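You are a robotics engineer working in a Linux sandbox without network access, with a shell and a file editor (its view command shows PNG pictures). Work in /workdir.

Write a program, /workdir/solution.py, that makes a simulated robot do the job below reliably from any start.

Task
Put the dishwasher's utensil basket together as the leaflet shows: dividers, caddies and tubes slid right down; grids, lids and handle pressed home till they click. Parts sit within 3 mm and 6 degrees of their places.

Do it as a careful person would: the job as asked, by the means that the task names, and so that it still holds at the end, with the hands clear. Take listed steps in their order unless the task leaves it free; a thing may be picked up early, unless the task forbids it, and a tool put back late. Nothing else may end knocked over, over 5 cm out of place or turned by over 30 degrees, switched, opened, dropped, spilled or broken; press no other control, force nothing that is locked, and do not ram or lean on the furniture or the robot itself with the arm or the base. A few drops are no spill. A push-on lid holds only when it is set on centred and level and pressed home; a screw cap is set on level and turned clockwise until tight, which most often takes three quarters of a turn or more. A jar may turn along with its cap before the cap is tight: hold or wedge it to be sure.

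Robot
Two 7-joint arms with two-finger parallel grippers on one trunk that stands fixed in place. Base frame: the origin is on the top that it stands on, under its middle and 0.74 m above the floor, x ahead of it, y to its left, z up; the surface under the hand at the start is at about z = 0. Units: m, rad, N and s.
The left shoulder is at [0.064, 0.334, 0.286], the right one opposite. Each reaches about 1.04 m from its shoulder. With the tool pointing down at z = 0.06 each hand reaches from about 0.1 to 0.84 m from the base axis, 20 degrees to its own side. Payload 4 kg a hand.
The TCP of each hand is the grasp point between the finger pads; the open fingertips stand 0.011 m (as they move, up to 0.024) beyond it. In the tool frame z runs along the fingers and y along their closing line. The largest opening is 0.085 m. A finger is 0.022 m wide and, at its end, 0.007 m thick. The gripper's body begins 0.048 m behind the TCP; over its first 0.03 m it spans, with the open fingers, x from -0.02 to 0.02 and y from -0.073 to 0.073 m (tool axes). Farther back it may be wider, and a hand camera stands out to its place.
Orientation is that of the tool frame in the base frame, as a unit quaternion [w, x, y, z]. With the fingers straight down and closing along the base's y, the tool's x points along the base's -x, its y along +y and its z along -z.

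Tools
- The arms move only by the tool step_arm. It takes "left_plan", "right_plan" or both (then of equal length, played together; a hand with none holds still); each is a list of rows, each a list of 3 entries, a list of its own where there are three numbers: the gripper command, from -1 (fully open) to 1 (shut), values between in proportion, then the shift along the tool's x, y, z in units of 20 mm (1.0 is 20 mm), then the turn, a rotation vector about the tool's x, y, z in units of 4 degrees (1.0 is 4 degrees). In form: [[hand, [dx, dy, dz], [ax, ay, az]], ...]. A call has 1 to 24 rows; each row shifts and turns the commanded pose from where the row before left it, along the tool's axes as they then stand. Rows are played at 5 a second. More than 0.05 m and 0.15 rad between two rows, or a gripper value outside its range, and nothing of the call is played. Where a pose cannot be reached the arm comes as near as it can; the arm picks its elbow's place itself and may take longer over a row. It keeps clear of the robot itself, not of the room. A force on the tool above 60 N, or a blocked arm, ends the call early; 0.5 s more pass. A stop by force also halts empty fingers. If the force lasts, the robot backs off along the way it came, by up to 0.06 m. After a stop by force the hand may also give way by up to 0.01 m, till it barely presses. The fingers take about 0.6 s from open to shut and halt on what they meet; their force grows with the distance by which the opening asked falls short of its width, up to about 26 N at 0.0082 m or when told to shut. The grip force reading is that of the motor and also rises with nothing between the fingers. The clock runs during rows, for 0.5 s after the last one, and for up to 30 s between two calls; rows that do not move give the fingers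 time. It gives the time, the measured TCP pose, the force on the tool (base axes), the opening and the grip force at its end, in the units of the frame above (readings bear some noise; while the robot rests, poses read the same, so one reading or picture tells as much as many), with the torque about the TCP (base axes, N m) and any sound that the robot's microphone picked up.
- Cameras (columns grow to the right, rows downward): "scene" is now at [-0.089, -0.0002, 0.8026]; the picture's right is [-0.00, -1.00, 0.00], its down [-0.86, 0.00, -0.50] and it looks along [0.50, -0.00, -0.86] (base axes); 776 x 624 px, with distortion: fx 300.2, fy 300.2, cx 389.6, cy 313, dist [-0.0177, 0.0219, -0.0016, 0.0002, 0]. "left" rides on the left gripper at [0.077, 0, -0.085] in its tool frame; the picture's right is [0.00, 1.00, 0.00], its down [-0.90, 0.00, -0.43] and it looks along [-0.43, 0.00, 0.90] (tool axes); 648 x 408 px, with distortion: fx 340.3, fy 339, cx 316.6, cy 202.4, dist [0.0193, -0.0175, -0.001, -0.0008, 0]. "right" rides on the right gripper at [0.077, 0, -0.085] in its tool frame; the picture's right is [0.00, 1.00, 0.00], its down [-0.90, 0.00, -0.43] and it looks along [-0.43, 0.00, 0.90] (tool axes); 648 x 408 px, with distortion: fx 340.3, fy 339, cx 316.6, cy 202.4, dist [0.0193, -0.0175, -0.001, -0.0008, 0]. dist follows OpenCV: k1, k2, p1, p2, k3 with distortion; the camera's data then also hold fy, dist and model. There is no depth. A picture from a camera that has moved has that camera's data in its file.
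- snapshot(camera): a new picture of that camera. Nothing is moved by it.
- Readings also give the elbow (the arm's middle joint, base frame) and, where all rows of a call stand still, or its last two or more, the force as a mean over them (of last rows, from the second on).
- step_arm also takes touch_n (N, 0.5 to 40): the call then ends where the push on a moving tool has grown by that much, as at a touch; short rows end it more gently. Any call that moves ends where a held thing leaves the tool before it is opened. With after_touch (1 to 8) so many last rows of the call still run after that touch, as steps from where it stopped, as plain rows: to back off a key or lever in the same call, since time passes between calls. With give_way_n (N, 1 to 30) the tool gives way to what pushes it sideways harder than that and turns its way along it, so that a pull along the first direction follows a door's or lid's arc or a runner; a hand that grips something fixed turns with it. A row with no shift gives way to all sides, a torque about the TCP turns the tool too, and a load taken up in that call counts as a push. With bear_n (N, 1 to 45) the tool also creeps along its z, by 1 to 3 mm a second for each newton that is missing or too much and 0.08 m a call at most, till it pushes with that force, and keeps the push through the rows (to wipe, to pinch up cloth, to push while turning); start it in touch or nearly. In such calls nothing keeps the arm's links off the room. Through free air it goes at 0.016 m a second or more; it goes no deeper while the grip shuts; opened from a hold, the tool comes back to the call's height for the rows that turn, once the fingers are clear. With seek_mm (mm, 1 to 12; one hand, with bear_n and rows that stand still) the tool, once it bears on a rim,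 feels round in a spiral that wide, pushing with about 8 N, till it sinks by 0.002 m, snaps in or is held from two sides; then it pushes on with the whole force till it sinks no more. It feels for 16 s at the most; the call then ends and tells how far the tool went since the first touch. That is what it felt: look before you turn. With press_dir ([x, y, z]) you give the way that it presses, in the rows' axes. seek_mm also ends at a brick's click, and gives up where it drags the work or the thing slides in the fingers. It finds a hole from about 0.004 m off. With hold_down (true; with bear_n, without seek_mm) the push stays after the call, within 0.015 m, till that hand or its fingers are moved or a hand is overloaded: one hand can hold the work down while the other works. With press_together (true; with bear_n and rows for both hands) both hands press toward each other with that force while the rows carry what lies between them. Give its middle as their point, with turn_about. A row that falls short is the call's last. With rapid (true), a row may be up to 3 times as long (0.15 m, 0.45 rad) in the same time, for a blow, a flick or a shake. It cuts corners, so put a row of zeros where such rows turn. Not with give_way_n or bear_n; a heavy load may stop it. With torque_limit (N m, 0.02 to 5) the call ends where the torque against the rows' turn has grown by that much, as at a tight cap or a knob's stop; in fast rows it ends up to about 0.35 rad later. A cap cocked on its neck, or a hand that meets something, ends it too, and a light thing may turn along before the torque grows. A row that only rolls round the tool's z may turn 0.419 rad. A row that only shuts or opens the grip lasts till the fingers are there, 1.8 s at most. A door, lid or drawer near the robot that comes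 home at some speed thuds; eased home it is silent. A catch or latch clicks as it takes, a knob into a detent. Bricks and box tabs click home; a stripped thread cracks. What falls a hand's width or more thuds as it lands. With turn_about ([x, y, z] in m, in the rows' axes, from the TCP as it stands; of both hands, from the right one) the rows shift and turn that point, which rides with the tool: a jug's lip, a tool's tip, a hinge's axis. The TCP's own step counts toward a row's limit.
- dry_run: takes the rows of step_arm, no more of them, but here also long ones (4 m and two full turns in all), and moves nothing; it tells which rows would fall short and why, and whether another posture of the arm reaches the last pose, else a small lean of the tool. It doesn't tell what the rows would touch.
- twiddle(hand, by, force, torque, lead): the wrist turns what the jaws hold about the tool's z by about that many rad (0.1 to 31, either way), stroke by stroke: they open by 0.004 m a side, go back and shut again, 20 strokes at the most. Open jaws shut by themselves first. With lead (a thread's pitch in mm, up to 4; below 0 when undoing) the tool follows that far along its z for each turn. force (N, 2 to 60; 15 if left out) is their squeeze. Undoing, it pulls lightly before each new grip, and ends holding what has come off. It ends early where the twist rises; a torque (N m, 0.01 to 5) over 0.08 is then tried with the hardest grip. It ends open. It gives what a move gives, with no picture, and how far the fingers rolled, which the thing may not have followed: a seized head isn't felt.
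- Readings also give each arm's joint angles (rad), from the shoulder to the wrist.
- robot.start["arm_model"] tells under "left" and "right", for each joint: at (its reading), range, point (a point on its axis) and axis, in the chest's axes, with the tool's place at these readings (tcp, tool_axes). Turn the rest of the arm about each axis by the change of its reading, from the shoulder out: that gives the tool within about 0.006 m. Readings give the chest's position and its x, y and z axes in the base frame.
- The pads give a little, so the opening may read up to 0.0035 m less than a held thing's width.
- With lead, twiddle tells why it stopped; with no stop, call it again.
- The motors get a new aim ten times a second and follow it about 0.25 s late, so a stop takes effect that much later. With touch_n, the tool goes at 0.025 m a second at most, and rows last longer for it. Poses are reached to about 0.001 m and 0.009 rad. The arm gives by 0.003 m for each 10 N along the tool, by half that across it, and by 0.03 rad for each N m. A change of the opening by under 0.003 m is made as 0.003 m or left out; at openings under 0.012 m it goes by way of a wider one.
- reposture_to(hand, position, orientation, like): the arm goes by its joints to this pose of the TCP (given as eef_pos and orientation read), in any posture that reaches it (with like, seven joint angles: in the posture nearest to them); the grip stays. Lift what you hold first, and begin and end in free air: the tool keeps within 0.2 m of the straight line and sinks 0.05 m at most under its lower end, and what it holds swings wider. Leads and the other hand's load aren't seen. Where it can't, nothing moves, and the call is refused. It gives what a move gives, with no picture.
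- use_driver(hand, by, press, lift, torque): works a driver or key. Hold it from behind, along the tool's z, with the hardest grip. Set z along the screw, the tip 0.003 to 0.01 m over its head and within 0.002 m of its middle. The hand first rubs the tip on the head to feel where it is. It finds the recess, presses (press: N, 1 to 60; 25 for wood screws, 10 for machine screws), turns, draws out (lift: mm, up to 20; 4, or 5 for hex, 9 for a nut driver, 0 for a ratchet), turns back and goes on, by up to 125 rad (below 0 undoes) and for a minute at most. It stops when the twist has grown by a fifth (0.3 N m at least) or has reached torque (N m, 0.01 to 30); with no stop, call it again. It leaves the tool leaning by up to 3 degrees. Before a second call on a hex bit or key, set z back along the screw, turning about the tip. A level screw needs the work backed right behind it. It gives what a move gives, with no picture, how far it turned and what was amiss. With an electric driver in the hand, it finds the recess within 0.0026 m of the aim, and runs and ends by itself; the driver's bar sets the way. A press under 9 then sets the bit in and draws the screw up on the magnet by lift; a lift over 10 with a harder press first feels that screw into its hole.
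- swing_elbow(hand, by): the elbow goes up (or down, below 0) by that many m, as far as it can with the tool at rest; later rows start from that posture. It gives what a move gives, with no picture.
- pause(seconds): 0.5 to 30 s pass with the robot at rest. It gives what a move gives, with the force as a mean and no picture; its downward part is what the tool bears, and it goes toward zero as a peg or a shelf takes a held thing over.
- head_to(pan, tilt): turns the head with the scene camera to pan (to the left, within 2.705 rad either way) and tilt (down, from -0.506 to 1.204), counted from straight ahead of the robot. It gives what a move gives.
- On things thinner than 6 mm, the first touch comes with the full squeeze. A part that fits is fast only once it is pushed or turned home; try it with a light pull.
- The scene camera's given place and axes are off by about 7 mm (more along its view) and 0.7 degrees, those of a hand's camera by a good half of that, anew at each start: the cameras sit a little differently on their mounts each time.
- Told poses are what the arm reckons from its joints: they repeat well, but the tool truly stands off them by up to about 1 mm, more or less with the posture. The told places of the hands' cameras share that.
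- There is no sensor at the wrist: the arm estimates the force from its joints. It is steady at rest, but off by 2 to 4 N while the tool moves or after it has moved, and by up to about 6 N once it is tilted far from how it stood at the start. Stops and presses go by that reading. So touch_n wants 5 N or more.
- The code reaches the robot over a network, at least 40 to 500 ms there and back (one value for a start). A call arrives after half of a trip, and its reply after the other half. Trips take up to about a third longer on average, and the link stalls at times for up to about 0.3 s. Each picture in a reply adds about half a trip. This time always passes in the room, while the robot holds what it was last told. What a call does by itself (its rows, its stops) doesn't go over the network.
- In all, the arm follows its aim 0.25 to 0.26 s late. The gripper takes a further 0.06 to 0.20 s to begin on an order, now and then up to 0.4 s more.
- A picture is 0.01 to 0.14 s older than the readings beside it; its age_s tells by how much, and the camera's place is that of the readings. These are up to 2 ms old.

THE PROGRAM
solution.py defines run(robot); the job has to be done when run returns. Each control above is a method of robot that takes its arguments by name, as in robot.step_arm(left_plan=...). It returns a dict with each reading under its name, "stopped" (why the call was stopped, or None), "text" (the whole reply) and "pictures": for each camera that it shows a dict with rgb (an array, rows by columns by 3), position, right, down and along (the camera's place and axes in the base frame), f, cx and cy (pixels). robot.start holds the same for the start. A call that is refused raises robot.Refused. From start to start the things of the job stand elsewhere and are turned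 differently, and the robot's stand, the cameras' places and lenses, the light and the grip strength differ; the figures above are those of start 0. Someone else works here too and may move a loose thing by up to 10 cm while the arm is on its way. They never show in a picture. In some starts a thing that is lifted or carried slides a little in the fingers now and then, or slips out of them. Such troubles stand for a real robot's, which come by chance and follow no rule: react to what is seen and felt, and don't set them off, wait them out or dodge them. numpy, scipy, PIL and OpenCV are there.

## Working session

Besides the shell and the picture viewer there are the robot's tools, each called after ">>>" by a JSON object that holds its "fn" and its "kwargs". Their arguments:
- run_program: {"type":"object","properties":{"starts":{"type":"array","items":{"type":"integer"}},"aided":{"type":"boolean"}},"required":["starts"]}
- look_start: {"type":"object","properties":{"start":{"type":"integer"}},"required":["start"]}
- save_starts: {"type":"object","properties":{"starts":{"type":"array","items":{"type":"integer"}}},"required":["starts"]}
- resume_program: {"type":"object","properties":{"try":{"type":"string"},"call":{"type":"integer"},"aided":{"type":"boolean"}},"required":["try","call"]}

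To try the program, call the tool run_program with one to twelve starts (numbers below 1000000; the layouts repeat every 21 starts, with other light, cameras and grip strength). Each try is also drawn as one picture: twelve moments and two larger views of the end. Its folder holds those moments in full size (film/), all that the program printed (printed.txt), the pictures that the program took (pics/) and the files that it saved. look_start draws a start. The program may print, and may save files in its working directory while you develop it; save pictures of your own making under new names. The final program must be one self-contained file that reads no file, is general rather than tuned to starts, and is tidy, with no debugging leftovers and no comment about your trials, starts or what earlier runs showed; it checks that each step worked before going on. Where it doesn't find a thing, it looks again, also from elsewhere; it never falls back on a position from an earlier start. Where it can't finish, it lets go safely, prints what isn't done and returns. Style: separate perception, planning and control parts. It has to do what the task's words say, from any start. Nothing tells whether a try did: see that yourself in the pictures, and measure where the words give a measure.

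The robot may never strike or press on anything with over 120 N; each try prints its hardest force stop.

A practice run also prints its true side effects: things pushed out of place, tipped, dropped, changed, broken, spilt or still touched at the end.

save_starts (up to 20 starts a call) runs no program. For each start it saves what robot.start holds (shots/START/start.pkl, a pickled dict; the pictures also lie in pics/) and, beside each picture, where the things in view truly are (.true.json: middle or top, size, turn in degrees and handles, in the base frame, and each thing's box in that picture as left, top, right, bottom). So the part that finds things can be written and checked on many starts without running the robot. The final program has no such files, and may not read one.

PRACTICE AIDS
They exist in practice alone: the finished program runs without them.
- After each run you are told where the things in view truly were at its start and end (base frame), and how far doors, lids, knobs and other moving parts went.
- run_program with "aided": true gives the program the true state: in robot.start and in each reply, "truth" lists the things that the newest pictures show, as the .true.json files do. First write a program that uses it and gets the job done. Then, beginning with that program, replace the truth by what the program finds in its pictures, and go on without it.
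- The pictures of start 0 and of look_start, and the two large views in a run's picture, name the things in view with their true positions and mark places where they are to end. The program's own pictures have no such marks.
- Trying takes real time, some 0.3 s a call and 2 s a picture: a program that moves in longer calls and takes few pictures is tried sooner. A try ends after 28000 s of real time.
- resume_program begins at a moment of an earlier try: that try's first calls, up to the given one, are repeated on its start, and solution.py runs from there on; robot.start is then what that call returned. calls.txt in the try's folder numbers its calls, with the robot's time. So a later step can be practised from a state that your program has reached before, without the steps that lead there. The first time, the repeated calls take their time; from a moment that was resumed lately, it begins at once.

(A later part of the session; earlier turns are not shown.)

```bash
cd /workdir/dev; cat src/c_vision.py
```

```text
from b_shapes import *  #DEV


# ======================================================================
# Perception: pictures and model fitting
# ======================================================================

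# Spans of warmth, greenness and brightness, all from the logarithms of red, green and blue.
COLOURS = {
    "yellow": ((0.3, 9), (0.14, 9), (0, 9)),
    "orange": ((0.66, 9), (-0.18, 0.16), (0, 9)),
    "teal": ((-9, -0.19), (0.15, 9), (0, 9)),
    "blue": ((-9, -0.26), (-9, 0.07), (0, 9)),
    "brown": ((0.14, 0.62), (-0.15, 0.06), (3.2, 4.6)),
    "white": ((-0.15, 0.15), (-0.06, 0.07), (4.35, 9)),
    "grey": ((-0.2, 0.11), (-0.06, 0.06), (3.6, 9)),
    "dark": ((-0.28, 0.11), (-0.07, 0.07), (3.3, 4.6)),
}
TINT_AXES = np.array([[0.955, -0.105, -0.85], [-0.585, 1.115, -0.53], [1 / 3, 1 / 3, 1 / 3]], np.float32)


def colour_map(rgb):
    """Warmth, greenness and brightness of each pixel, after taking out the colour cast."""
    smooth = cv2.GaussianBlur(rgb.astype(np.float32), (0, 0), 0.8)
    pixels = cv2.GaussianBlur(smooth, (0, 0), 1.3)[::4, ::4].reshape(-1, 3)
    tints, usual = np.log(pixels[pixels.min(1) > 25]) @ TINT_AXES[:2].T, np.array([0.1, 0.035])
    cast = usual
    for _ in range(8):
        weights = np.exp(-0.5 * (((tints - cast) / (0.05, 0.025)) ** 2).sum(1))
        cast = usual + 0.8 * weights @ (tints - usual) / (weights.sum() + 1)
    gains = np.exp(np.linalg.solve(TINT_AXES, np.r_[cast, 0]))
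    return (np.log(smooth / gains + 10) @ TINT_AXES.T).transpose(2, 0, 1)


class Body:
    """A shape at a pose."""

    def __init__(self, shape, pose):
        self.shape, self.pose = shape, pose

    @property
    def middle(self):
        return apply(self.pose, self.shape.middle)


class View:
    """One picture, with its camera and the robot parts that hide some of it."""

    def __init__(self, picture, mount=np.eye(4), blinds=()):
        self.rgb = np.ascontiguousarray(picture["rgb"])
        axes = squared_up(np.column_stack([picture[key] for key in ("right", "down", "along")]))
        self.told = frame(picture["position"], axes)
        self.pose = self.told @ mount
        self.focal = np.array([picture["f"], picture.get("fy", picture["f"])])
        self.centre = np.array([picture["cx"], picture["cy"]])
        self.distortion = np.array(picture.get("dist", np.zeros(5)), float)
        self.size = np.array(self.rgb.shape[1::-1])
        self.blinds = list(blinds)
        self.tones = cv2.GaussianBlur(np.log(self.rgb.astype(np.float32) + 25), (0, 0), 0.7)
        self.cache = {}

    def project(self, points):
        local = ((points - self.pose[:3, 3]) @ self.pose[:3, :3]).astype(np.float32)
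        depth = np.maximum(local[..., 2], 1e-3)
        x, y = (np.clip(local[..., k] / depth, -1.6, 1.6) for k in (0, 1))
        k1, k2, p1, p2, k3 = self.distortion.tolist()
        r = x * x + y * y
        radial = 1 + r * (k1 + r * (k2 + r * k3))
        bent = np.stack([x * radial + 2 * p1 * x * y + p2 * (r + 2 * x * x),
                         y * radial + p1 * (r + 2 * y * y) + 2 * p2 * x * y], -1)
        return bent * self.focal + self.centre

    def slopes(self, points):
        """Change of each point's pixel with its place: N x 2 x 3."""
        axes = self.pose[:3, :3]
        local = (points - self.pose[:3, 3]) @ axes
        depth = local[:, 2, None, None]
        return self.focal[:, None] * (axes.T[:2] - local[:, :2, None] / depth * axes[:, 2]) / depth

    def covers(self, points, margin=3):
        pixels = self.project(points)
        ahead = (points - self.pose[:3, 3]) @ self.pose[:3, 2] > 0.02
        return ahead & np.all((pixels > margin) & (pixels < self.size - 1 - margin), axis=-1)

    def pixel_size(self, point):
        return np.linalg.norm(point - self.pose[:3, 3]) / self.focal[0]

    def likeness(self, colour):
        """How much each pixel looks like this colour, 0 to 1."""
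        if "colours" not in self.cache:
            self.cache["colours"] = colour_map(self.rgb)
        if colour not in self.cache:
            shares = [0.5 + 0.5 * np.tanh(np.minimum(values - low, high - values) / softness)
                      for values, (low, high), softness
                      in zip(self.cache["colours"], COLOURS[colour], (0.05, 0.025, 0.15))]
            self.cache[colour] = np.prod(shares, axis=0).astype(np.float32)
        return self.cache[colour]

    @cached_property
    def edge_field(self):
        """Strength and direction of the edge at each pixel, as a vector at twice its angle."""
        dx, dy = (cv2.Sobel(self.tones, cv2.CV_32F, *order, scale=1 / 8) for order in ((1, 0), (0, 1)))
        xx, yy, xy = (dx * dx).sum(2), (dy * dy).sum(2), (dx * dy).sum(2)
        return np.dstack([xx - yy, 2 * xy]) / (xx + yy + 0.07 ** 2)[..., None]

    @cached_property
    def texture(self):
        """How full of edges each pixel's neighbourhood is, 0 to 1."""
        return np.minimum(1, 3 * cv2.GaussianBlur(np.linalg.norm(self.edge_field, axis=2), (0, 0), 3))

    def guide(self, colour, blur):
        """Blurred edge field (two channels) and colour likeness, for searching."""
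        blur = round(2 * blur) / 2
        if (colour, blur) not in self.cache:
            stack = np.dstack([self.edge_field, self.likeness(colour)])
            self.cache[colour, blur] = cv2.GaussianBlur(stack, (0, 0), max(blur, 0.5))
        return self.cache[colour, blur]


def sample(image, pixels):
    pixels = pixels.astype(np.float32)
    return cv2.remap(image, pixels[..., 0], pixels[..., 1], cv2.INTER_LINEAR,
                     borderMode=cv2.BORDER_REPLICATE)


def hidden_by(boxes, eye, points, slack):
    """Which points lie more than `slack` behind a box, as seen from the eye."""
    rays = points - eye
    enter, leave = ray_spans(eye, rays, boxes)
    limit = 1 - slack / np.linalg.norm(rays, axis=1, keepdims=True)
    return np.any((enter < leave - 1e-4) & (enter < limit) & (leave > 0), axis=1)


def may_hide(eye, other, body):
    line, to_other = body.middle - eye, other.middle - eye
    nearest = line * np.clip(to_other @ line / (line @ line), 0, 1)
    return np.linalg.norm(to_other - nearest) < other.shape.radius + body.shape.radius


def in_sight(view, body, points, others):
    """Which of the body's own points (in its frame) the view shows."""
    placed = apply(body.pose, points)
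    seen = view.covers(placed)
    eye = view.pose[:3, 3]
    blockers = [(body.pose, body.shape.hull, 8 * MM), (body.pose, body.shape.bars, 0.4 * MM)]
    blockers += [(other.pose, other.shape.hull, 0.8 * MM) for other in others
                 if other is not body and may_hide(eye, other, body)]
    blockers += [(pose, boxes, 0.0) for pose, boxes in view.blinds]
    for pose, boxes, slack in blockers:
        if seen.any():
            into = inverse(pose)
            seen[seen] = ~hidden_by(boxes, apply(into, eye), apply(into, placed[seen]), slack)
    return seen


def thinned(indices, most):
    return indices if len(indices) <= most else np.sort(np.random.default_rng(0).choice(indices, most, False))


class Edges:
    """The edges of a body that one view should show."""

    def __init__(self, view, body, others=(), main_only=False, most=900):
        shape = body.shape
        sight = unit(apply(inverse(body.pose), view.pose[:3, 3]) - shape.points)
        facing = np.einsum("nkj,nj->nk", shape.normals, sight)
        contour = (facing.max(1) > 0) & (facing.min(1) <= 0)
        crease = (facing.min(1) > 0) & shape.main & ~shape.smooth
        across = np.abs((sight * shape.directions).sum(1)) < 0.93
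        wanted = (contour | crease) & across & (shape.main | (not main_only))
        picked = thinned(np.flatnonzero(wanted), 3 * most)
        picked = picked[in_sight(view, body, shape.points[picked], others)]
        self.index = thinned(picked, most)
        self.view, self.body = view, body
        self.contour = contour[self.index]
        self.main = shape.main[self.index]
        self.locate()

    def __len__(self):
        return len(self.index)

    def locate(self, pose=None):
        """Places, pixels and outward picture normals of the edge points."""
        pose = self.body.pose if pose is None else pose
        shape, axes = self.body.shape, pose[:3, :3]
        self.places = apply(pose, shape.points[self.index])
        self.pixels = self.view.project(self.places)
        self.slopes = self.view.slopes(self.places)
        along = unit(np.einsum("nij,nj->ni", self.slopes, shape.directions[self.index] @ axes.T))
        outward = np.einsum("nij,nj->ni", self.slopes, shape.normals[self.index].sum(1) @ axes.T)
        across = along[:, ::-1] * (1, -1)
        self.across = across * np.where((across * outward).sum(1) < 0, -1, 1)[:, None]

    def match(self, reach):
        """Offset (pixels, outward) of the picture's edge from each point; nan where none."""
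        if not len(self):
            return np.zeros(0)
        steps = np.arange(-reach - 2, reach + 2.01, 0.5)
        line = self.pixels[:, None] + self.across[:, None] * steps[:, None]
        along = self.across[:, None, ::-1] * (1.2, -1.2)
        profile = sum(sample(self.view.tones, line + k * along) for k in (-1, 0, 1)) / 3
        strength = np.linalg.norm(profile[:, 2:] - profile[:, :-2], axis=2)
        left, mid, right = strength[:, 1:-3], strength[:, 2:-2], strength[:, 3:-1]
        likeness = sample(self.view.likeness(self.body.shape.colour), line)
        falling = (likeness[:, :-6] - likeness[:, 6:]) * self.contour[:, None]
        steps = steps[3:-3]
        merit = (mid >= left) * (mid > right) * (mid > 0.022) * mid / (mid + 0.08)
        merit = merit * np.clip(0.6 + 2 * falling, 0, 1) * np.exp(-0.5 * (steps / reach) ** 2)
        rows, best = np.arange(len(self)), merit.argmax(1)
        left, mid, right = left[rows, best], mid[rows, best], right[rows, best]
        offsets = steps[best] + 0.25 * (right - left) / np.maximum(2 * mid - left - right, 1e-6)
        return np.where(merit[rows, best] > 0.05, offsets, np.nan)


def face_places(view, body, others=(), most=200):
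    shape = body.shape
    sight = unit(apply(inverse(body.pose), view.pose[:3, 3]) - shape.face_points)
    picked = thinned(np.flatnonzero((sight * shape.face_normals).sum(1) > 0.15), 3 * most)
    picked = thinned(picked[in_sight(view, body, shape.face_points[picked], others)], most)
    return apply(body.pose, shape.face_points[picked])


class Play:
    """The freedom of a pose in a fit: a twist about a frame, and its likely size."""

    def __init__(self, about, spread):
        self.about, self.spread, self.twist = about, np.asarray(spread, float), np.zeros(6)

    def motion(self):
        return self.about @ frame(self.twist[:3], rotation(self.twist[3:])) @ inverse(self.about)


def twist_rows(about, places, pulls):
    axes = about[:3, :3]
    return np.hstack([pulls @ axes, np.cross(places - about[:3, 3], pulls) @ axes])


def fit(views, plays, others=(), view_spread=None, mount_spread=None, reaches=(3, 2, 1.5), main_only=False):
    """Moves the bodies (keys of `plays`) onto the edges in the views.

    With `view_spread` (one per view) the cameras may move too, and with `mount_spread`
    all of them by one common twist, which is returned as a pose.
    """
    starts = {item: item.pose for item in (*plays, *views)}
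    own = [Play(np.eye(4), spread) for spread in view_spread or ()]
    mount = [Play(np.eye(4), mount_spread)] if mount_spread is not None else []
    unknowns = [*dict.fromkeys(plays.values()), *own, *mount]
    column = {play: slice(6 * k, 6 * k + 6) for k, play in enumerate(unknowns)}
    stiffness = np.concatenate([play.spread for play in unknowns]) ** -2.0
    for reach in reaches:
        seen = [(k, Edges(view, body, [*others, *plays], main_only))
                for k, view in enumerate(views) for body in plays]
        found = [(k, edges, edges.pixels + edges.across * edges.match(reach)[:, None]) for k, edges in seen]
        for _ in range(4):
            normal = np.diag(stiffness)
            load = -stiffness * np.concatenate([play.twist for play in unknowns])
            for k, edges, targets in found:
                good = ~np.isnan(targets[:, 0])
                if good.sum() < 4:
                    continue
                misses = ((targets - edges.pixels) * edges.across).sum(1)[good]
                pulls = np.einsum("ni,nij->nj", edges.across, edges.slopes)[good]
                rows = np.zeros((len(misses), len(stiffness)))
                play = plays[edges.body]
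                rows[:, column[play]] = twist_rows(play.about, edges.places[good], pulls)
                for camera_play in own[k:k + 1] + mount:
                    rows[:, column[camera_play]] = -twist_rows(edges.view.pose, edges.places[good], pulls)
                weights = 4 / (1 + len(misses) / 80) / (1 + (misses / (0.4 * reach)) ** 2)
                normal += rows.T @ (rows * weights[:, None])
                load += rows.T @ (misses * weights)
            step = np.linalg.solve(normal, load)
            for play in unknowns:
                play.twist = play.twist + step[column[play]]
            for body, play in plays.items():
                body.pose = play.motion() @ starts[body]
            for k, view in enumerate(views):
                view.pose = starts[view]
                for camera_play in mount + own[k:k + 1]:
                    view.pose = view.pose @ camera_play.motion()
            for _, edges, _ in found:
                edges.locate()
    return mount[0].motion() if mount else None


def agreement(views, body, others=(), main_only=False):
    """Share of the body's edges in sight that the pictures confirm, and their number."""
    offsets = np.concatenate([Edges(view, body, others, main_only).match(2.0) for view in views])
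    return (float(np.nan_to_num(np.exp(-offsets ** 2 / 1.2)).mean()) if len(offsets) else 0.0), len(offsets)


def search(views, body, poses, shifts, step, others=(), main_only=True):
    """Scores each of the poses at each of the shifts, which lie `step` apart."""
    scores = np.zeros((len(poses), len(shifts)))
    shifts = np.asarray(shifts, np.float32)
    others = [other for other in others if other is not body]
    for view in views:
        blur = 0.45 * step / view.pixel_size(body.middle)
        guide = view.guide(body.shape.colour, blur)
        likeness = np.ascontiguousarray(guide[..., 2])
        for row, pose in zip(scores, poses):
            trial = Body(body.shape, pose)
            edges = Edges(view, trial, others, main_only, most=160)
            faces = face_places(view, trial, others, most=80)
            if len(edges) < 10 or not len(faces):
                continue
            moved = view.project(edges.places[:, None] + shifts)
            nx, ny = edges.across.T
            along = sample(guide, moved)
            line = (nx * nx - ny * ny) @ along[..., 0] + (2 * nx * ny) @ along[..., 1]
            rim = edges.across[:, None] * (1 + blur)
            contrast = edges.contour @ (sample(likeness, moved - rim) - sample(likeness, moved + rim))
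            filled = sample(likeness, view.project(faces[:, None] + shifts))
            row += (line + contrast) / (len(edges) + 20) + 0.5 * filled.mean(0)
    return scores / len(views)


def lattice_of(step, *half_spans):
    """All shifts, `step` apart, within the half spans along x, y and z."""
    ticks = [step * np.arange(-round(span / step), round(span / step) + 1) for span in half_spans]
    return np.stack(np.meshgrid(*ticks, indexing="ij"), -1).reshape(-1, len(ticks))
```

```bash
cd /workdir/dev; cat src/d_finding.py src/e_kinematics.py
```

```text
from c_vision import *  #DEV


# ======================================================================
# Perception: finding things
# ======================================================================

RESTING = (4 * MM, 4 * MM, 2 * MM, 0.03, 0.03, 0.08)
STANDING = (3 * MM, 3 * MM, 0.3 * MM, 0.0005, 0.0005, 0.02)
CALIBRATED = (0.6 * MM,) * 3 + (0.002,) * 3
UNCALIBRATED = (5 * MM,) * 3 + (0.006,) * 3
SURE = 0.45


def corners_of(box):
    return np.array([[box[i, 0], box[j, 1], box[k, 2]] for i in (0, 1) for j in (0, 1) for k in (0, 1)])


def resting(shape, tilt=np.eye(4)):
    """The shape tilted and set on the table, its middle over the origin."""
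    lowest = min(apply(tilt, corners_of(box))[:, 2].min() for box in shape.hull)
    return shift(*-apply(tilt, shape.middle)[:2], -lowest) @ tilt


def silhouette(view, solids):
    """A mask of the pixels that these (pose, boxes) cover."""
    mask = np.zeros(view.size[::-1], np.uint8)
    for pose, boxes in solids:
        for box in boxes:
            corners = apply(pose, corners_of(box))
            if np.all((corners - view.pose[:3, 3]) @ view.pose[:3, 2] > 0):
                cv2.fillConvexPoly(mask, cv2.convexHull((8 * view.project(corners)).astype(np.int32)), 1, shift=3)
    return mask.astype(np.float32)


def unexplained(view, known):
    """A mask of the pixels that neither the robot nor a known thing covers."""
    solids = [(body.pose, body.shape.bounds[None]) for body in known if body.shape is not TRAY]
    return 1 - silhouette(view, [*solids, *view.blinds])


def overlap(views, body, others):
    """How well the body's silhouette matches the patch of its colour, 0 to 1."""
    both, either = 0.0, 1.0
    around = body.shape.bounds + np.array([[-12 * MM], [12 * MM]])
    for view in views:
        weight = silhouette(view, [(body.pose, [around])]) * unexplained(view, [o for o in others if o is not body])
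        mask, likeness = silhouette(view, [(body.pose, body.shape.hull)]), view.likeness(body.shape.colour)
        both += (weight * mask * likeness).sum()
        either += (weight * np.maximum(mask, likeness)).sum()
    return both / either


def proposals(views, shape, rest, known, area, count):
    """Places in the area (low and high corner) where the pictures have a patch like the shape."""
    step = np.clip(shape.radius / 8, 5 * MM, 15 * MM)
    xs, ys = (np.arange(low, high, step) for low, high in np.transpose(area))
    cells = np.stack(np.meshgrid(xs, ys, 0.0, indexing="ij"), -1)[:, :, 0]
    inside = apply(rest, shape.face_points)
    around = apply(rest, shape.outline + 3 * step * shape.normals[shape.main].sum(1))
    around = around[box_distance(apply(inverse(rest), around * (1, 1, 0) + UP * np.clip(
        around[:, 2:], inside[:, 2].min(), inside[:, 2].max())), shape.bounds[None]) > 2 * step]
    levels = np.unique(np.quantile(inside[:, 2], [0.15, 0.4, 0.65, 0.9]).round(2))
    volume = np.zeros((len(levels), *cells.shape[:2], 2), np.float32)
    for view in views:
        mask = unexplained(view, known)
        likeness = view.likeness(shape.colour) * (view.texture if shape.perforated else 1)
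        layers = cv2.GaussianBlur(np.dstack([likeness * mask, mask]), (0, 0), 2)
        for layer, level in zip(volume, levels):
            layer += sample(layers, view.project(cells + UP * level)) * view.covers(cells + UP * level)[..., None]
    volume = volume[..., 0] / (volume[..., 1] + 0.3)
    points = np.concatenate([inside, around])
    weights = np.r_[np.full(len(inside), 1 / len(inside)), np.full(len(around), -0.7 / len(around))]
    level_of = np.abs(points[:, 2:] - levels).argmin(1)
    half = int(np.hypot(*points.T[:2]).max() / step) + 2
    heat = np.zeros(cells.shape[:2], np.float32)
    for yaw in range(0, 360, 15):
        kernels = np.zeros((len(levels), 2 * half + 1, 2 * half + 1), np.float32)
        offsets = np.round(apply(turn(z=yaw * DEG), points)[:, :2] / step).astype(int) + half
        np.add.at(kernels, (level_of, *offsets.T), weights)
        heat = np.maximum(heat, sum(cv2.filter2D(layer, -1, kernel, borderType=cv2.BORDER_CONSTANT)
                                    for layer, kernel in zip(volume, kernels)))
    for _ in range(count):
        best = np.unravel_index(heat.argmax(), heat.shape)
        if heat[best] < 0.12:
            return
        HEAT[0] = heat[best]  #LOG
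        yield cells[best]
        heat[np.linalg.norm(cells - cells[best], axis=2) < 0.6 * shape.radius] = 0


def best_views(views, body, others, count):
    points = body.shape.face_points[thinned(np.arange(len(body.shape.face_points)), 60)]
    merits = [in_sight(view, body, points, others).mean() / view.pixel_size(body.middle) for view in views]
    return [views[k] for k in np.argsort(merits)[::-1][:count] if merits[k] > 0.25 * max(merits)]


def quality(views, body, others=()):
    """How well the pictures bear out the body's edges and colour, 0 to 1."""
    share, count = agreement(views, body, others)
    fills = [sample(view.likeness(body.shape.colour), view.project(places)[None])[0]
             for view in views for places in [face_places(view, body, others)] if len(places)]
    if not fills:
        return 0.0
    return share * count / (count + 15) * min(1.0, np.concatenate(fills).mean() / 0.6)


def fit_alone(views, body, others, spread, view_spread, reaches=(3, 2, 1.5)):
    """Fits one body and tells its quality; the cameras give way for this fit only."""
    poses = [view.pose for view in views]
    about = frame(body.middle)
    fit(views, {body: Play(about, spread)}, others, [view_spread] * len(views), reaches=reaches)
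    merit = quality(views, body, others)
    for view, pose in zip(views, poses):
        view.pose = pose
    return merit


def locate(views, shape, poses, span, others, spread=RESTING, view_spread=CALIBRATED, keep=4, most_views=4):
    """The body that fits best within `span` of one of the poses, and its quality."""
    probe = Body(shape, poses[0])
    views = best_views(views, probe, others, most_views)
    if not views:
        return probe, 0.0
    step = max(span / 5, 2 * MM)
    shifts = lattice_of(step, span, span, 0)
    scores = search(views, probe, poses, shifts, step, others)
    tried, results = [], []
    for row in np.argsort(-scores.max(1)):
        if len(tried) == keep or any(gap_between(poses[row], pose)[1] < 25 * DEG for pose in tried):
            continue
        tried.append(poses[row])
        body = Body(shape, frame(shifts[scores[row].argmax()]) @ poses[row])
        for fine in (step / 2, step / 4)[:1 + (step > 4 * MM)]:
            about = frame(body.middle)
            turned = [about @ turn(z=k * min(fine / shape.radius, 5 * DEG)) @ inverse(about) @ body.pose
                      for k in range(-2, 3)]
            near = lattice_of(fine, 3 * fine, 3 * fine, 0)
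            fine_scores = search(views, body, turned, near, fine, others)
            best_turn, best_shift = np.unravel_index(fine_scores.argmax(), fine_scores.shape)
            body.pose = frame(near[best_shift]) @ turned[best_turn]
        results.append((body, fit_alone(views, body, others, spread, view_spread, (4, 3, 2, 1.5))))
    return max(results, key=lambda result: result[1] + overlap(views, result[0], others))


def check_turn(views, body, others, **options):
    """Tries the body at all turns about its own axis, since several of them look much alike."""
    poses = [body.pose @ turn(z=yaw * DEG) for yaw in range(0, 360, 10 if body.shape is TUBE else 90)]
    return locate(views, body.shape, poses, 6 * MM, others, most_views=5, **options)


def stands_free(body, others):
    """Whether the body keeps out of the other things and out from under the leaflet."""
    return all(box_distance(apply(inverse(other.pose), body.middle[None]), other.shape.hull)[0] > 0
               and np.linalg.norm(body.middle - other.middle) > 12 * MM
               and (other.shape is not LEAFLET or apply(inverse(other.pose), body.middle)[0] < 0
                    or abs(apply(inverse(other.pose), body.middle)[1]) > 0.21)
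               for other in others if TRAY not in (body.shape, other.shape) or body.shape is other.shape)


def area_around(point, reach):
    return np.array([point[:2] - reach, point[:2] + reach])


def find(views, shape, known, area, count, tilt=np.eye(4), yaws=range(0, 360, 10), **options):
    """Up to `count` bodies of the shape that rest in the area and are not known yet."""
    rest, found = shift(z=2 * MM * (shape is not BASKET)) @ resting(shape, tilt), []
    for place in proposals(views, shape, rest, known, area, 4 + 2 * count):
        poses = [frame(place) @ turn(z=yaw * DEG) @ rest for yaw in yaws]
        body, merit = locate(views, shape, poses, max(0.4 * shape.radius, 16 * MM), [*known, *found], **options)
        if merit > 0.7 * SURE and shape in (CADDY, TUBE):
            body, merit = check_turn(views, body, [*known, *found], **options)
        LOG.append((shape.name, np.r_[place[:2], HEAT[0]], merit, body))  #LOG
        if merit > SURE and stands_free(body, [*known, *found]):
            found.append(body)
        if len(found) == count:
            break
    return found


def calibrate(views, basket):
    """How a hand's camera really sits on its mount, from views of the basket; None if they disagree."""
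    shifts = lattice_of(2 * MM, 18 * MM, 18 * MM, 14 * MM)
    seen = np.concatenate([shifts[search([view], basket, [basket.pose], shifts, 2 * MM)[0].argmax()]
                           for view in views])
    rows = np.vstack([np.hstack([np.eye(3)[:, :2], -view.pose[:3, :3]]) for view in views])
    weights = np.ones(len(seen))
    for _ in range(6):
        errors = np.linalg.lstsq(rows * weights[:, None], seen * weights, rcond=None)[0]
        weights = 1 / np.hypot(rows @ errors - seen, 1.5 * MM)
    trial = Body(BASKET, shift(*errors[:2]) @ basket.pose)
    for view in views:
        view.pose = view.told @ frame(errors[2:])
    rest = fit(views, {trial: Play(trial.pose, STANDING)}, view_spread=[(0.4 * MM,) * 3 + (0.001,) * 3] * len(views),
               mount_spread=(3 * MM,) * 3 + (0.01,) * 3, reaches=(3, 3, 2, 1.5, 1.5))
    if np.mean([agreement([view], trial)[0] for view in views]) < 0.62:
        return None
    basket.pose = trial.pose
    return frame(errors[2:]) @ rest


def turn_basket_right(views, basket):
    """Puts the side with the tubes' channels where the views of the long walls show it."""
    def match(pose):
        offsets = []
        for view in views:
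            edges = Edges(view, Body(BASKET, pose), most=4000)
            x, y, z = BASKET.points[edges.index].T
            near_side = y * apply(inverse(pose), view.pose[:3, 3])[1] > 0
            at_channels = (np.abs(np.abs(x) - 52 * MM) < 15 * MM) & (np.abs(y) > 41 * MM) & (z < 62 * MM)
            offsets += list(edges.match(2.0)[near_side & at_channels])
        MATCH.append((np.nan_to_num(np.exp(-np.square(offsets) / 0.8)).mean(), len(offsets)))  #LOG
        return np.nan_to_num(np.exp(-np.square(offsets) / 0.8)).sum() / (len(offsets) + 1)

    basket.pose = max(basket.pose, basket.pose @ turn(z=np.pi), key=match)


def see_in_hand(views, part, held, others):
    """Finds how the part lies between the pads, where it may have slid or turned; tells the quality."""
    tool = views[0].tool
    part.pose = tool @ held
    poses = [tool @ turn(y=angle * DEG) @ held for angle in range(-16, 17, 2)]
    shifts = lattice_of(1.5 * MM, 12 * MM, 0, 12 * MM) @ tool[:3, :3].T
    scores = sum(search(views, part, poses, shifts, 1.5 * MM, others, main_only) for main_only in (True, False))
    best_pose, best_shift = np.unravel_index(scores.argmax(), scores.shape)
    results = []
    for pose in (part.pose, frame(shifts[best_shift]) @ poses[best_pose]):
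        trial = Body(part.shape, pose)
        rest = [other for other in others if other is not part]
        fit(views, {trial: Play(tool, in_hand_spread(part))}, rest, reaches=(3, 3, 2))
        results.append((quality(views, trial, rest), agreement(views, trial, rest, True)[0], trial.pose))
    merit, _, part.pose = max(results, key=lambda result: result[0] + result[1])
    return merit


def in_hand_spread(part):
    return 3 * MM, 0.6 * MM, 3 * MM, 0.005, 0.05, 0.05 if part.shape is TUBE else 0.007
LOG=[];HEAT=[0];MATCH=[]  #LOG
from d_finding import *  #DEV


# ======================================================================
# Planning: the arms' reach
# ======================================================================

DOWN = turn(y=np.pi)


def euler_zyz(matrix):
    tilt = np.arctan2(np.hypot(matrix[0, 2], matrix[1, 2]), matrix[2, 2])
    first = np.arctan2(matrix[1, 2], matrix[0, 2])
    rest = rotation((0, -tilt, 0)) @ rotation((0, 0, -first)) @ matrix
    last = heading(rest)
    return np.array([first, tilt, last]), np.array([wrap(first + np.pi), -tilt, wrap(last + np.pi)])


class Kinematics:
    """One arm, as a ball shoulder, an elbow and a ball wrist."""

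    def __init__(self, model, chest):
        self.at, self.limits = np.array(model["at"]), np.array(model["range"])
        self.points = apply(chest, model["point"])
        self.axes = unit(model["axis"]) @ chest[:3, :3].T
        self.tool = chest @ frame(model["tcp"], squared_up(np.transpose(model["tool_axes"])))
        self.upright, points, axes = self.forward(np.zeros(7))
        self.signs = np.sign(axes.sum(1))
        self.shoulder = np.r_[points[0, :2], points[1, 2]]
        self.upper, self.fore, self.hand = np.diff([*points[1::2, 2], self.upright[2, 3]])

    def forward(self, joints):
        """The tool's pose, and a point on each joint's axis and its direction."""
        carried, points, axes = np.eye(4), [], []
        for point, axis, angle in zip(self.points, self.axes, joints - self.at):
            points.append(apply(carried, point))
            axes.append(carried[:3, :3] @ axis)
            spin = rotation(axis * angle)
            carried = carried @ frame(point - spin @ point, spin)
        return carried @ self.tool, np.array(points), np.array(axes)

    def postures(self, pose, swivel):
        line = pose[:3, 3] - self.hand * pose[:3, 2] - self.shoulder
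        cosine = (line @ line - self.upper ** 2 - self.fore ** 2) / (2 * self.upper * self.fore)
        if not -1 < cosine < np.cos(0.45):
            return
        elbow, bearing = np.arccos(cosine), np.arctan2(line[1], line[0])
        pitch = np.arccos(unit(line)[2]) - np.arctan2(self.fore * np.sin(elbow), self.upper + self.fore * cosine)
        upper = rotation(unit(line) * swivel) @ rotation((0, 0, bearing)) @ rotation((0, pitch, 0))
        shoulder = min(euler_zyz(upper), key=lambda angles: abs(angles[2])) if swivel else (bearing, pitch, 0)
        fore = upper @ rotation((0, elbow, 0))
        for wrist in euler_zyz(fore.T @ pose[:3, :3] @ self.upright[:3, :3].T):
            yield np.r_[shoulder, elbow, wrist] * self.signs

    def room(self, joints):
        """How far the joints are from their limits, the rolling ones counting for half."""
        return np.min(np.minimum(joints - self.limits[:, 0], self.limits[:, 1] - joints) / (2, 1, 2, 1, 2, 1, 2))

    def solve(self, pose, near=None):
        """Joints for the pose with the elbow up, or None; with `near`, only in that posture."""
        for swivel in (0, 0.3, -0.3):
            for joints in self.postures(pose, swivel):
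                like = abs(joints[4]) < 2.0 if near is None else np.abs(joints - near)[4:].max() < 1.2
                if like and self.room(joints) > 0.04:
                    return joints
        return None

    def links(self, joints):
        """The upper arm and forearm as boxes."""
        _, points, axes = self.forward(joints)
        return [(frame(points[k], np.column_stack([axes[k], np.cross(along, axes[k]), along])),
                 block(55, 50, (-45, length / MM + 45))[None])
                for k, length in ((1, self.upper), (3, self.fore))
                for along in [axes[k + 1] * self.signs[k + 1]]]
```

```bash
cd /workdir/dev; cat src/f_planning.py
```

```text
from e_kinematics import *  #DEV


# ======================================================================
# Planning: what the leaflet asks for
# ======================================================================

HALF_TURN = turn(z=np.pi)


@dataclass(frozen=True)
class Handling:
    """How one kind of part is held and put in; lengths in its own frame."""
    width: float            # between the pads
    depth: float            # height of the fingertips
    mouth: float            # height above its seat at which it enters
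    key: tuple              # the point that has to meet the mouth
    plate: bool = False     # goes into slots; held by its faces
    railed: bool = False    # goes into a channel; only one way round
    clicks: bool = False
    watched: bool = False   # lined up with the other hand's camera too


COVER = Handling(6 * MM, 12 * MM, 8 * MM, (0, 0, 0), clicks=True)
HANDLING = {
    DIVIDER: Handling(3 * MM, 64 * MM, 96 * MM, (0, 41.5 * MM, 0), plate=True, watched=True),
    HANDLE: Handling(9.2 * MM, 126 * MM, 96 * MM, (0, 41.5 * MM, 0), plate=True, clicks=True, watched=True),
    CADDY: Handling(56 * MM, 45 * MM, 56 * MM, (-30.7 * MM, 0, 6 * MM), railed=True),
    TUBE: Handling(24 * MM, 60 * MM, 56 * MM, (-17.7 * MM, 0, 6 * MM), railed=True, watched=True),
    SPOON_GRID: COVER, FORK_GRID: COVER, LID: COVER,
}


@dataclass(eq=False)
class Seat:
    """A part's place in the basket or, if `on` is given, on the part in that seat."""
    shape: Shape
    pose: np.ndarray
    on: "Seat" = None
    part: Body = None


def leaflet_steps():
    def pair(shape, x, y, z, mirrored=False, yaw=0.0):
        return [Seat(shape, shift(side * x * MM, y * MM, z * MM) @ turn(z=yaw + np.pi * (mirrored and side < 0)))
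                for side in (1, -1)]

    caddies = pair(CADDY, 134.7, 0, 0, mirrored=True)
    return [pair(DIVIDER, 52, 0, 4), pair(SPOON_GRID, 26, 0, 92), pair(FORK_GRID, 78, 0, 92), caddies,
            [Seat(LID, shift(z=62 * MM), caddy) for caddy in caddies],
            pair(TUBE, 52, -65.3, 0, yaw=-np.pi / 2), [Seat(HANDLE, shift(z=4 * MM))]]


class World:
    """What is known to stand on the table."""

    def __init__(self):
        self.steps = leaflet_steps()
        self.seats = [seat for step in self.steps for seat in step]
        self.basket, self.things = None, []

    @property
    def assembly(self):
        return [self.basket, *(seat.part for seat in self.seats if seat.part)]

    def loose(self, shape):
        return [body for body in self.things if body.shape is shape and body not in self.assembly]

    def host(self, seat):
        return seat.on.part if seat.on else self.basket

    def shift_assembly(self, motion):
        for body in self.assembly:
            body.pose = motion @ body.pose


# ======================================================================
# Planning: keeping clear
# ======================================================================

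HEIGHTS = (0.135, 0.19, 0.25, 0.31)
LEANS = np.radians([0, 12, -12, 22, -22, 31, -31, 39, -39])


class Solid:
    """Boxes at a pose, and the room to leave around them."""

    def __init__(self, pose, boxes, margin=0.0):
        self.pose, self.boxes, self.margin = pose, np.reshape(boxes, (-1, 2, 3)), margin
        middles = apply(pose, self.boxes.mean(1))
        halves = (self.boxes[:, 1] - self.boxes[:, 0]) / 2 @ np.abs(pose[:3, :3]).T
        self.low, self.high = (middles - halves).min(0), (middles + halves).max(0)

    def meets(self, other, extra=0.0):
        margin = self.margin + other.margin + extra
        return (max((self.low - other.high).max(), (other.low - self.high).max()) < margin
                and separation(self.pose, self.boxes, other.pose, other.boxes) < margin)


def clear(solids, obstacles, extra=0.0):
    return not any(solid.meets(obstacle, extra) for solid in solids for obstacle in obstacles)


TABLE = Solid(np.eye(4), block(2000, 2000, (-50, 0)), 1 * MM)
MAST = Solid(np.eye(4), block((-130, 70), 45, (0, 850)), 8 * MM)
UNSURVEYED = [Solid(np.eye(4), block(2000, 2000, (0, 170))), Solid(np.eye(4), block((630, 2000), 2000, (0, 270)))]


def arm_solids(arm, joints, opening=None):
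    """The arm's links, its hand and what that holds; a hand about to open holds nothing."""
    tool = arm.kinematics.forward(joints)[0]
    solids = [Solid(*link) for link in arm.kinematics.links(joints)]
    solids.append(Solid(tool, hand_boxes(arm.opening if opening is None else opening)))
    if arm.load and opening is None:
        solids.append(Solid(tool @ arm.held, arm.load.shape.bounds))
    return solids


def base_solid(arm):
    return Solid(frame(arm.kinematics.shoulder * (1, 1, 0)), block(46, 46, (0, 335)), 10 * MM)


def look_pose(arm, target, azimuth, elevation, distance):
    """The tool's pose that has its camera look at the target from this direction, past the fingers."""
    eye = target + distance * rotation((0, 0, azimuth)) @ rotation((0, -elevation, 0))[:, 0]
    return frame(eye) @ turn(z=azimuth + np.pi) @ turn(y=elevation - 70 * DEG) @ DOWN @ frame(-arm.camera[:3, 3])


def grip_pose(shape, lean=0.0):
    """The tool's pose in the frame of the part that it holds, leaning about the closing line."""
    handling = HANDLING[shape]
    depth = handling.depth + (11 * MM * abs(np.sin(lean)) if handling is COVER else 0)
    return (shift(z=depth) @ turn(z=-np.pi / 2 * handling.plate) @ turn(y=lean) @ DOWN
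            @ shift(z=-fingertip(handling.width)))


def open_width(shape):
    return HANDLING[shape].width + 20 * MM


@dataclass
class Transfer:
    """One way to take a part to a seat or, without a seat, to a spot on the table."""
    arm: object
    part: Body
    grip: np.ndarray
    goal: np.ndarray        # in the frame of the seat's host, or in the base frame
    cost: float
    seat: Seat = None
    flip: np.ndarray = None


class Planner:
    def __init__(self, world, arms):
        self.world, self.arms = world, arms
        self.unknown = UNSURVEYED

    def other(self, arm):
        return next(other for other in self.arms if other is not arm)

    def park_pose(self, arm):
        side = np.sign(arm.kinematics.shoulder[1])
        return shift(0.27, 0.6 * side, 0.31) @ turn(z=-side * 130 * DEG) @ DOWN

    def thing_solids(self, without=()):
        held = [arm.load for arm in self.arms]
        solids = [Solid(body.pose, body.shape.hull, 2.5 * MM) for body in self.world.things
                  if body not in without and body not in held]
        for leaflet in self.world.loose(LEAFLET):
            behind = frame(leaflet.pose[:3, 3]) @ turn(z=heading(leaflet.pose))
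            solids += [Solid(leaflet.pose, block((0, 60), 210, (0, 297)), 6 * MM),
                       Solid(behind, block((190, 900), 2000, (0, 2000)))]
        return solids

    def obstacles(self, arm, without=(), parked=False):
        """All that the arm has to keep clear of; the other arm where it is, or parked."""
        other = self.other(arm)
        joints = other.kinematics.solve(self.park_pose(other)) if parked else other.joints
        robot = arm_solids(other, joints)
        for solid in robot:
            solid.margin = 25 * MM
        return [TABLE, MAST, base_solid(other), *robot, *self.unknown, *self.thing_solids(without)]

    def stands_clear(self, arm, joints, obstacles, opening=None, extra=0.0):
        solids = arm_solids(arm, joints, opening)
        return clear(solids, obstacles, extra) and clear(solids[2:], [base_solid(arm)], extra)

    def raised(self, arm, pose, height, near=None):
        """The pose moved up till the hand and its load are at that height, or as far as it reaches."""
        solids = [Solid(pose, hand_boxes(arm.opening))]
        solids += [Solid(pose @ arm.held, arm.load.shape.bounds)] if arm.load else []
        for rise in np.arange(height - min(solid.low[2] for solid in solids), 1 * MM, -10 * MM):
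            if arm.kinematics.solve(shift(z=rise) @ pose, near) is not None:
                return shift(z=rise) @ pose
        return pose

    def swing(self, arm, goal):
        """Joints for the goal, if the arm can swing there from where it is."""
        joints, start = arm.kinematics.solve(goal), arm.joints
        if joints is None:
            return None
        obstacles = self.obstacles(arm)
        shares = np.linspace(0, 1, 3 + int(np.abs(joints - start).max() / 0.04))[1:]
        if all(self.stands_clear(arm, start + share * (joints - start), obstacles,
                                 extra=min(10 * MM, 50 * MM * min(share, 1 - share))) for share in shares):
            return joints
        return None

    def goes_straight(self, arm, goal):
        obstacles = self.obstacles(arm)
        postures = [arm.kinematics.solve(blend(arm.aim, goal, share), arm.joints) for share in (0.25, 0.5, 0.75, 1)]
        return all(joints is not None and self.stands_clear(arm, joints, obstacles) for joints in postures)

    def halfway(self, arm, goal):
        """A pose in the open before the arm, turned like the goal."""
        return frame(arm.kinematics.shoulder * (0, 0.8, 0) + (0.38, 0, 0.28), goal[:3, :3])

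    def effort(self, arm, pose, opening, obstacles):
        """How awkward it is for the arm to come down to the pose; infinite if it can't."""
        joints = arm.kinematics.solve(pose)
        if joints is None:
            return np.inf
        worst = 0.0
        for rise in (0, 0.03, 0.07, 0.13):
            above = arm.kinematics.solve(shift(z=rise) @ pose, joints)
            if above is None or not self.stands_clear(arm, above, obstacles, opening):
                return np.inf
            tightness = 10 * max(0.0, 0.15 - arm.kinematics.room(above)) + 4 * max(0.0, 0.9 - abs(above[3]))
            worst = max(worst, tightness + 3 * abs(above[2]))
        return worst

    def picks(self, part, any_way=False):
        """The ways to take hold of the part: arm, half turn or none, lean and cost."""
        flips = [np.eye(4)] if HANDLING[part.shape].railed and not any_way else [np.eye(4), HALF_TURN]
        for arm in self.arms:
            obstacles = self.obstacles(arm, [part], parked=True)
            across = 1.5 * (part.middle[1] * arm.kinematics.shoulder[1] < -0.03)
            for flip in flips:
                for lean in LEANS:
                    pose = part.pose @ flip @ grip_pose(part.shape, lean)
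                    cost = self.effort(arm, pose, open_width(part.shape), obstacles)
                    if cost < np.inf:
                        yield arm, flip, lean, cost + across + abs(lean) / (12 * DEG)

    def transfers(self, part, seats):
        """The ways to take the part straight to one of the seats, the best first."""
        handling, ways = HANDLING[part.shape], []
        obstacles = {arm: self.obstacles(arm, [part], parked=True) for arm in self.arms}
        for arm, flip, lean, cost in self.picks(part):
            grip = grip_pose(part.shape, lean)
            for seat in seats:
                for turned in [False] if handling.railed else [False, True]:
                    goal = seat.pose @ turn(z=np.pi * turned)
                    pose = self.world.host(seat).pose @ goal @ grip
                    effort = self.effort(arm, pose, handling.width + 10 * MM, obstacles[arm])
                    inward_camera = 2.0 * (part.shape is LID and not turned)
                    if effort < np.inf:
                        ways.append(Transfer(arm, part, grip, goal, cost + effort + inward_camera, seat, flip))
        return sorted(ways, key=lambda way: way.cost)

    def free_spots(self, shape, without):
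        """Places on the bare table before the robot with room for the part and a hand around it."""
        others = self.thing_solids(without) + [Solid(self.world.basket.pose, block(165, (-80, 50), (0, 100)))]
        spots = lattice_of(0.03, 0.15, 0.3, 0) + (0.3, 0, 0)
        room = block(*[shape.radius / MM + 12] * 2, (0, 60))
        for spot in spots[np.argsort(np.linalg.norm(spots - (0.3, 0.03, 0), axis=1))]:
            if clear([Solid(frame(spot), room)], [*others, MAST, *map(base_solid, self.arms)]):
                yield spot

    def stopover(self, part, seats):
        """A way to set the part down where it can be taken to a seat from, or None."""
        picks = sorted(self.picks(part, any_way=True), key=lambda pick: pick[3])
        for spot in islice(self.free_spots(part.shape, [part]), 6):
            ways = []
            for yaw in range(0, 360, 45):
                goal = frame(spot) @ turn(z=yaw * DEG)
                start, part.pose = part.pose, goal
                onward = self.transfers(part, seats)
                part.pose = start
                for arm, flip, lean, cost in picks[:8] if onward else []:
                    grip = flip @ grip_pose(part.shape, lean)
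                    effort = self.effort(arm, goal @ grip, open_width(part.shape), self.obstacles(arm, [part], True))
                    ways.append(Transfer(arm, part, grip, goal, cost + effort + onward[0].cost, flip=np.eye(4)))
            if any(way.cost < np.inf for way in ways):
                return min(ways, key=lambda way: way.cost)
        return None

    def reachable(self, arm, pose, parked=False):
        joints = arm.kinematics.solve(pose)
        return joints is not None and self.stands_clear(arm, joints, self.obstacles(arm, parked=parked), extra=8 * MM)

    def watch_pose(self, arm, points):
        """A pose from which this arm's camera sees the points along the basket, or None."""
        along = heading(self.world.basket.pose)
        along += np.pi * (np.sin(along) * arm.kinematics.shoulder[1] < 0)
        worker = self.other(arm)
        blockers = [*self.thing_solids(), Solid(worker.pose, hand_boxes(worker.opening))]
        best, most = None, 0.2
        for turned, elevation, distance in product((0, 15, -15, 35, -35), (32, 42), (0.3, 0.37)):
            pose = look_pose(arm, points.mean(0), along + turned * DEG, elevation * DEG, distance)
            eye = (pose @ arm.camera)[:3, 3]
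            hidden = np.any([hidden_by(solid.boxes, apply(inverse(solid.pose), eye),
                                       apply(inverse(solid.pose), points), 1 * MM) for solid in blockers], axis=0)
            merit = 1 - hidden.mean() - abs(turned) / 150 - (elevation - 32) / 200 - (distance - 0.3)
            if merit > most and self.reachable(arm, pose):
                best, most = pose, merit
        return best

    def basket_spot(self):
        """The nearest pose of the basket with room for the parts that hang on it; None if it has that."""
        basket, assembly = self.world.basket, self.world.assembly
        others = self.thing_solids(assembly)
        seats = [seat for seat in self.world.seats if HANDLING[seat.shape].railed and not seat.part]

        def roomy(pose, extra):
            parts = [Solid(pose @ seat.pose, seat.shape.bounds) for seat in seats]
            hands = [Solid(pose @ seat.pose @ grip_pose(seat.shape), hand_boxes(open_width(seat.shape)))
                     for seat in seats]
            return clear([*parts, *hands, Solid(pose, BASKET.bounds)], others, extra)

        if roomy(basket.pose, 1.5 * MM):
            return None
        moves = [(*offset[:2], yaw * DEG) for offset in lattice_of(5 * MM, 0.09, 0.09, 0) for yaw in (0, 8, -8, 16, -16)]
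        moves.sort(key=lambda move: np.hypot(*move[:2]) + 0.12 * abs(move[2]))
        for extra in (7 * MM, 2 * MM):
            for x, y, yaw in moves:
                pose = shift(x, y) @ basket.pose @ turn(z=yaw)
                if roomy(pose, extra):
                    return pose
        return None

    def basket_slide(self, goal):
        """The best arm, and its pose in the basket's frame, to slide the basket to the goal; or None."""
        wall = shift(z=78 * MM) @ DOWN @ shift(z=-fingertip(3 * MM))
        grips = [shift(x * MM, y * MM) @ flip @ wall
                 for x, y, flip in product((26, -26), (43.5, -43.5), (np.eye(4), HALF_TURN))]
        grips += [seat.pose @ flip @ grip_pose(seat.shape) for seat in self.world.seats
                  if seat.part and seat.shape is SPOON_GRID for flip in (np.eye(4), HALF_TURN)]
        ways = []
        for arm, grip in product(self.arms, grips):
            cost = self.effort(arm, self.world.basket.pose @ grip, 24 * MM, self.obstacles(arm, parked=True))
            cost += self.effort(arm, goal @ grip, 24 * MM, self.obstacles(arm, self.world.assembly, True))
            ways += [(cost, arm, grip)] * (cost < np.inf)
        return min(ways, key=lambda way: way[0])[1:] if ways else None
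```

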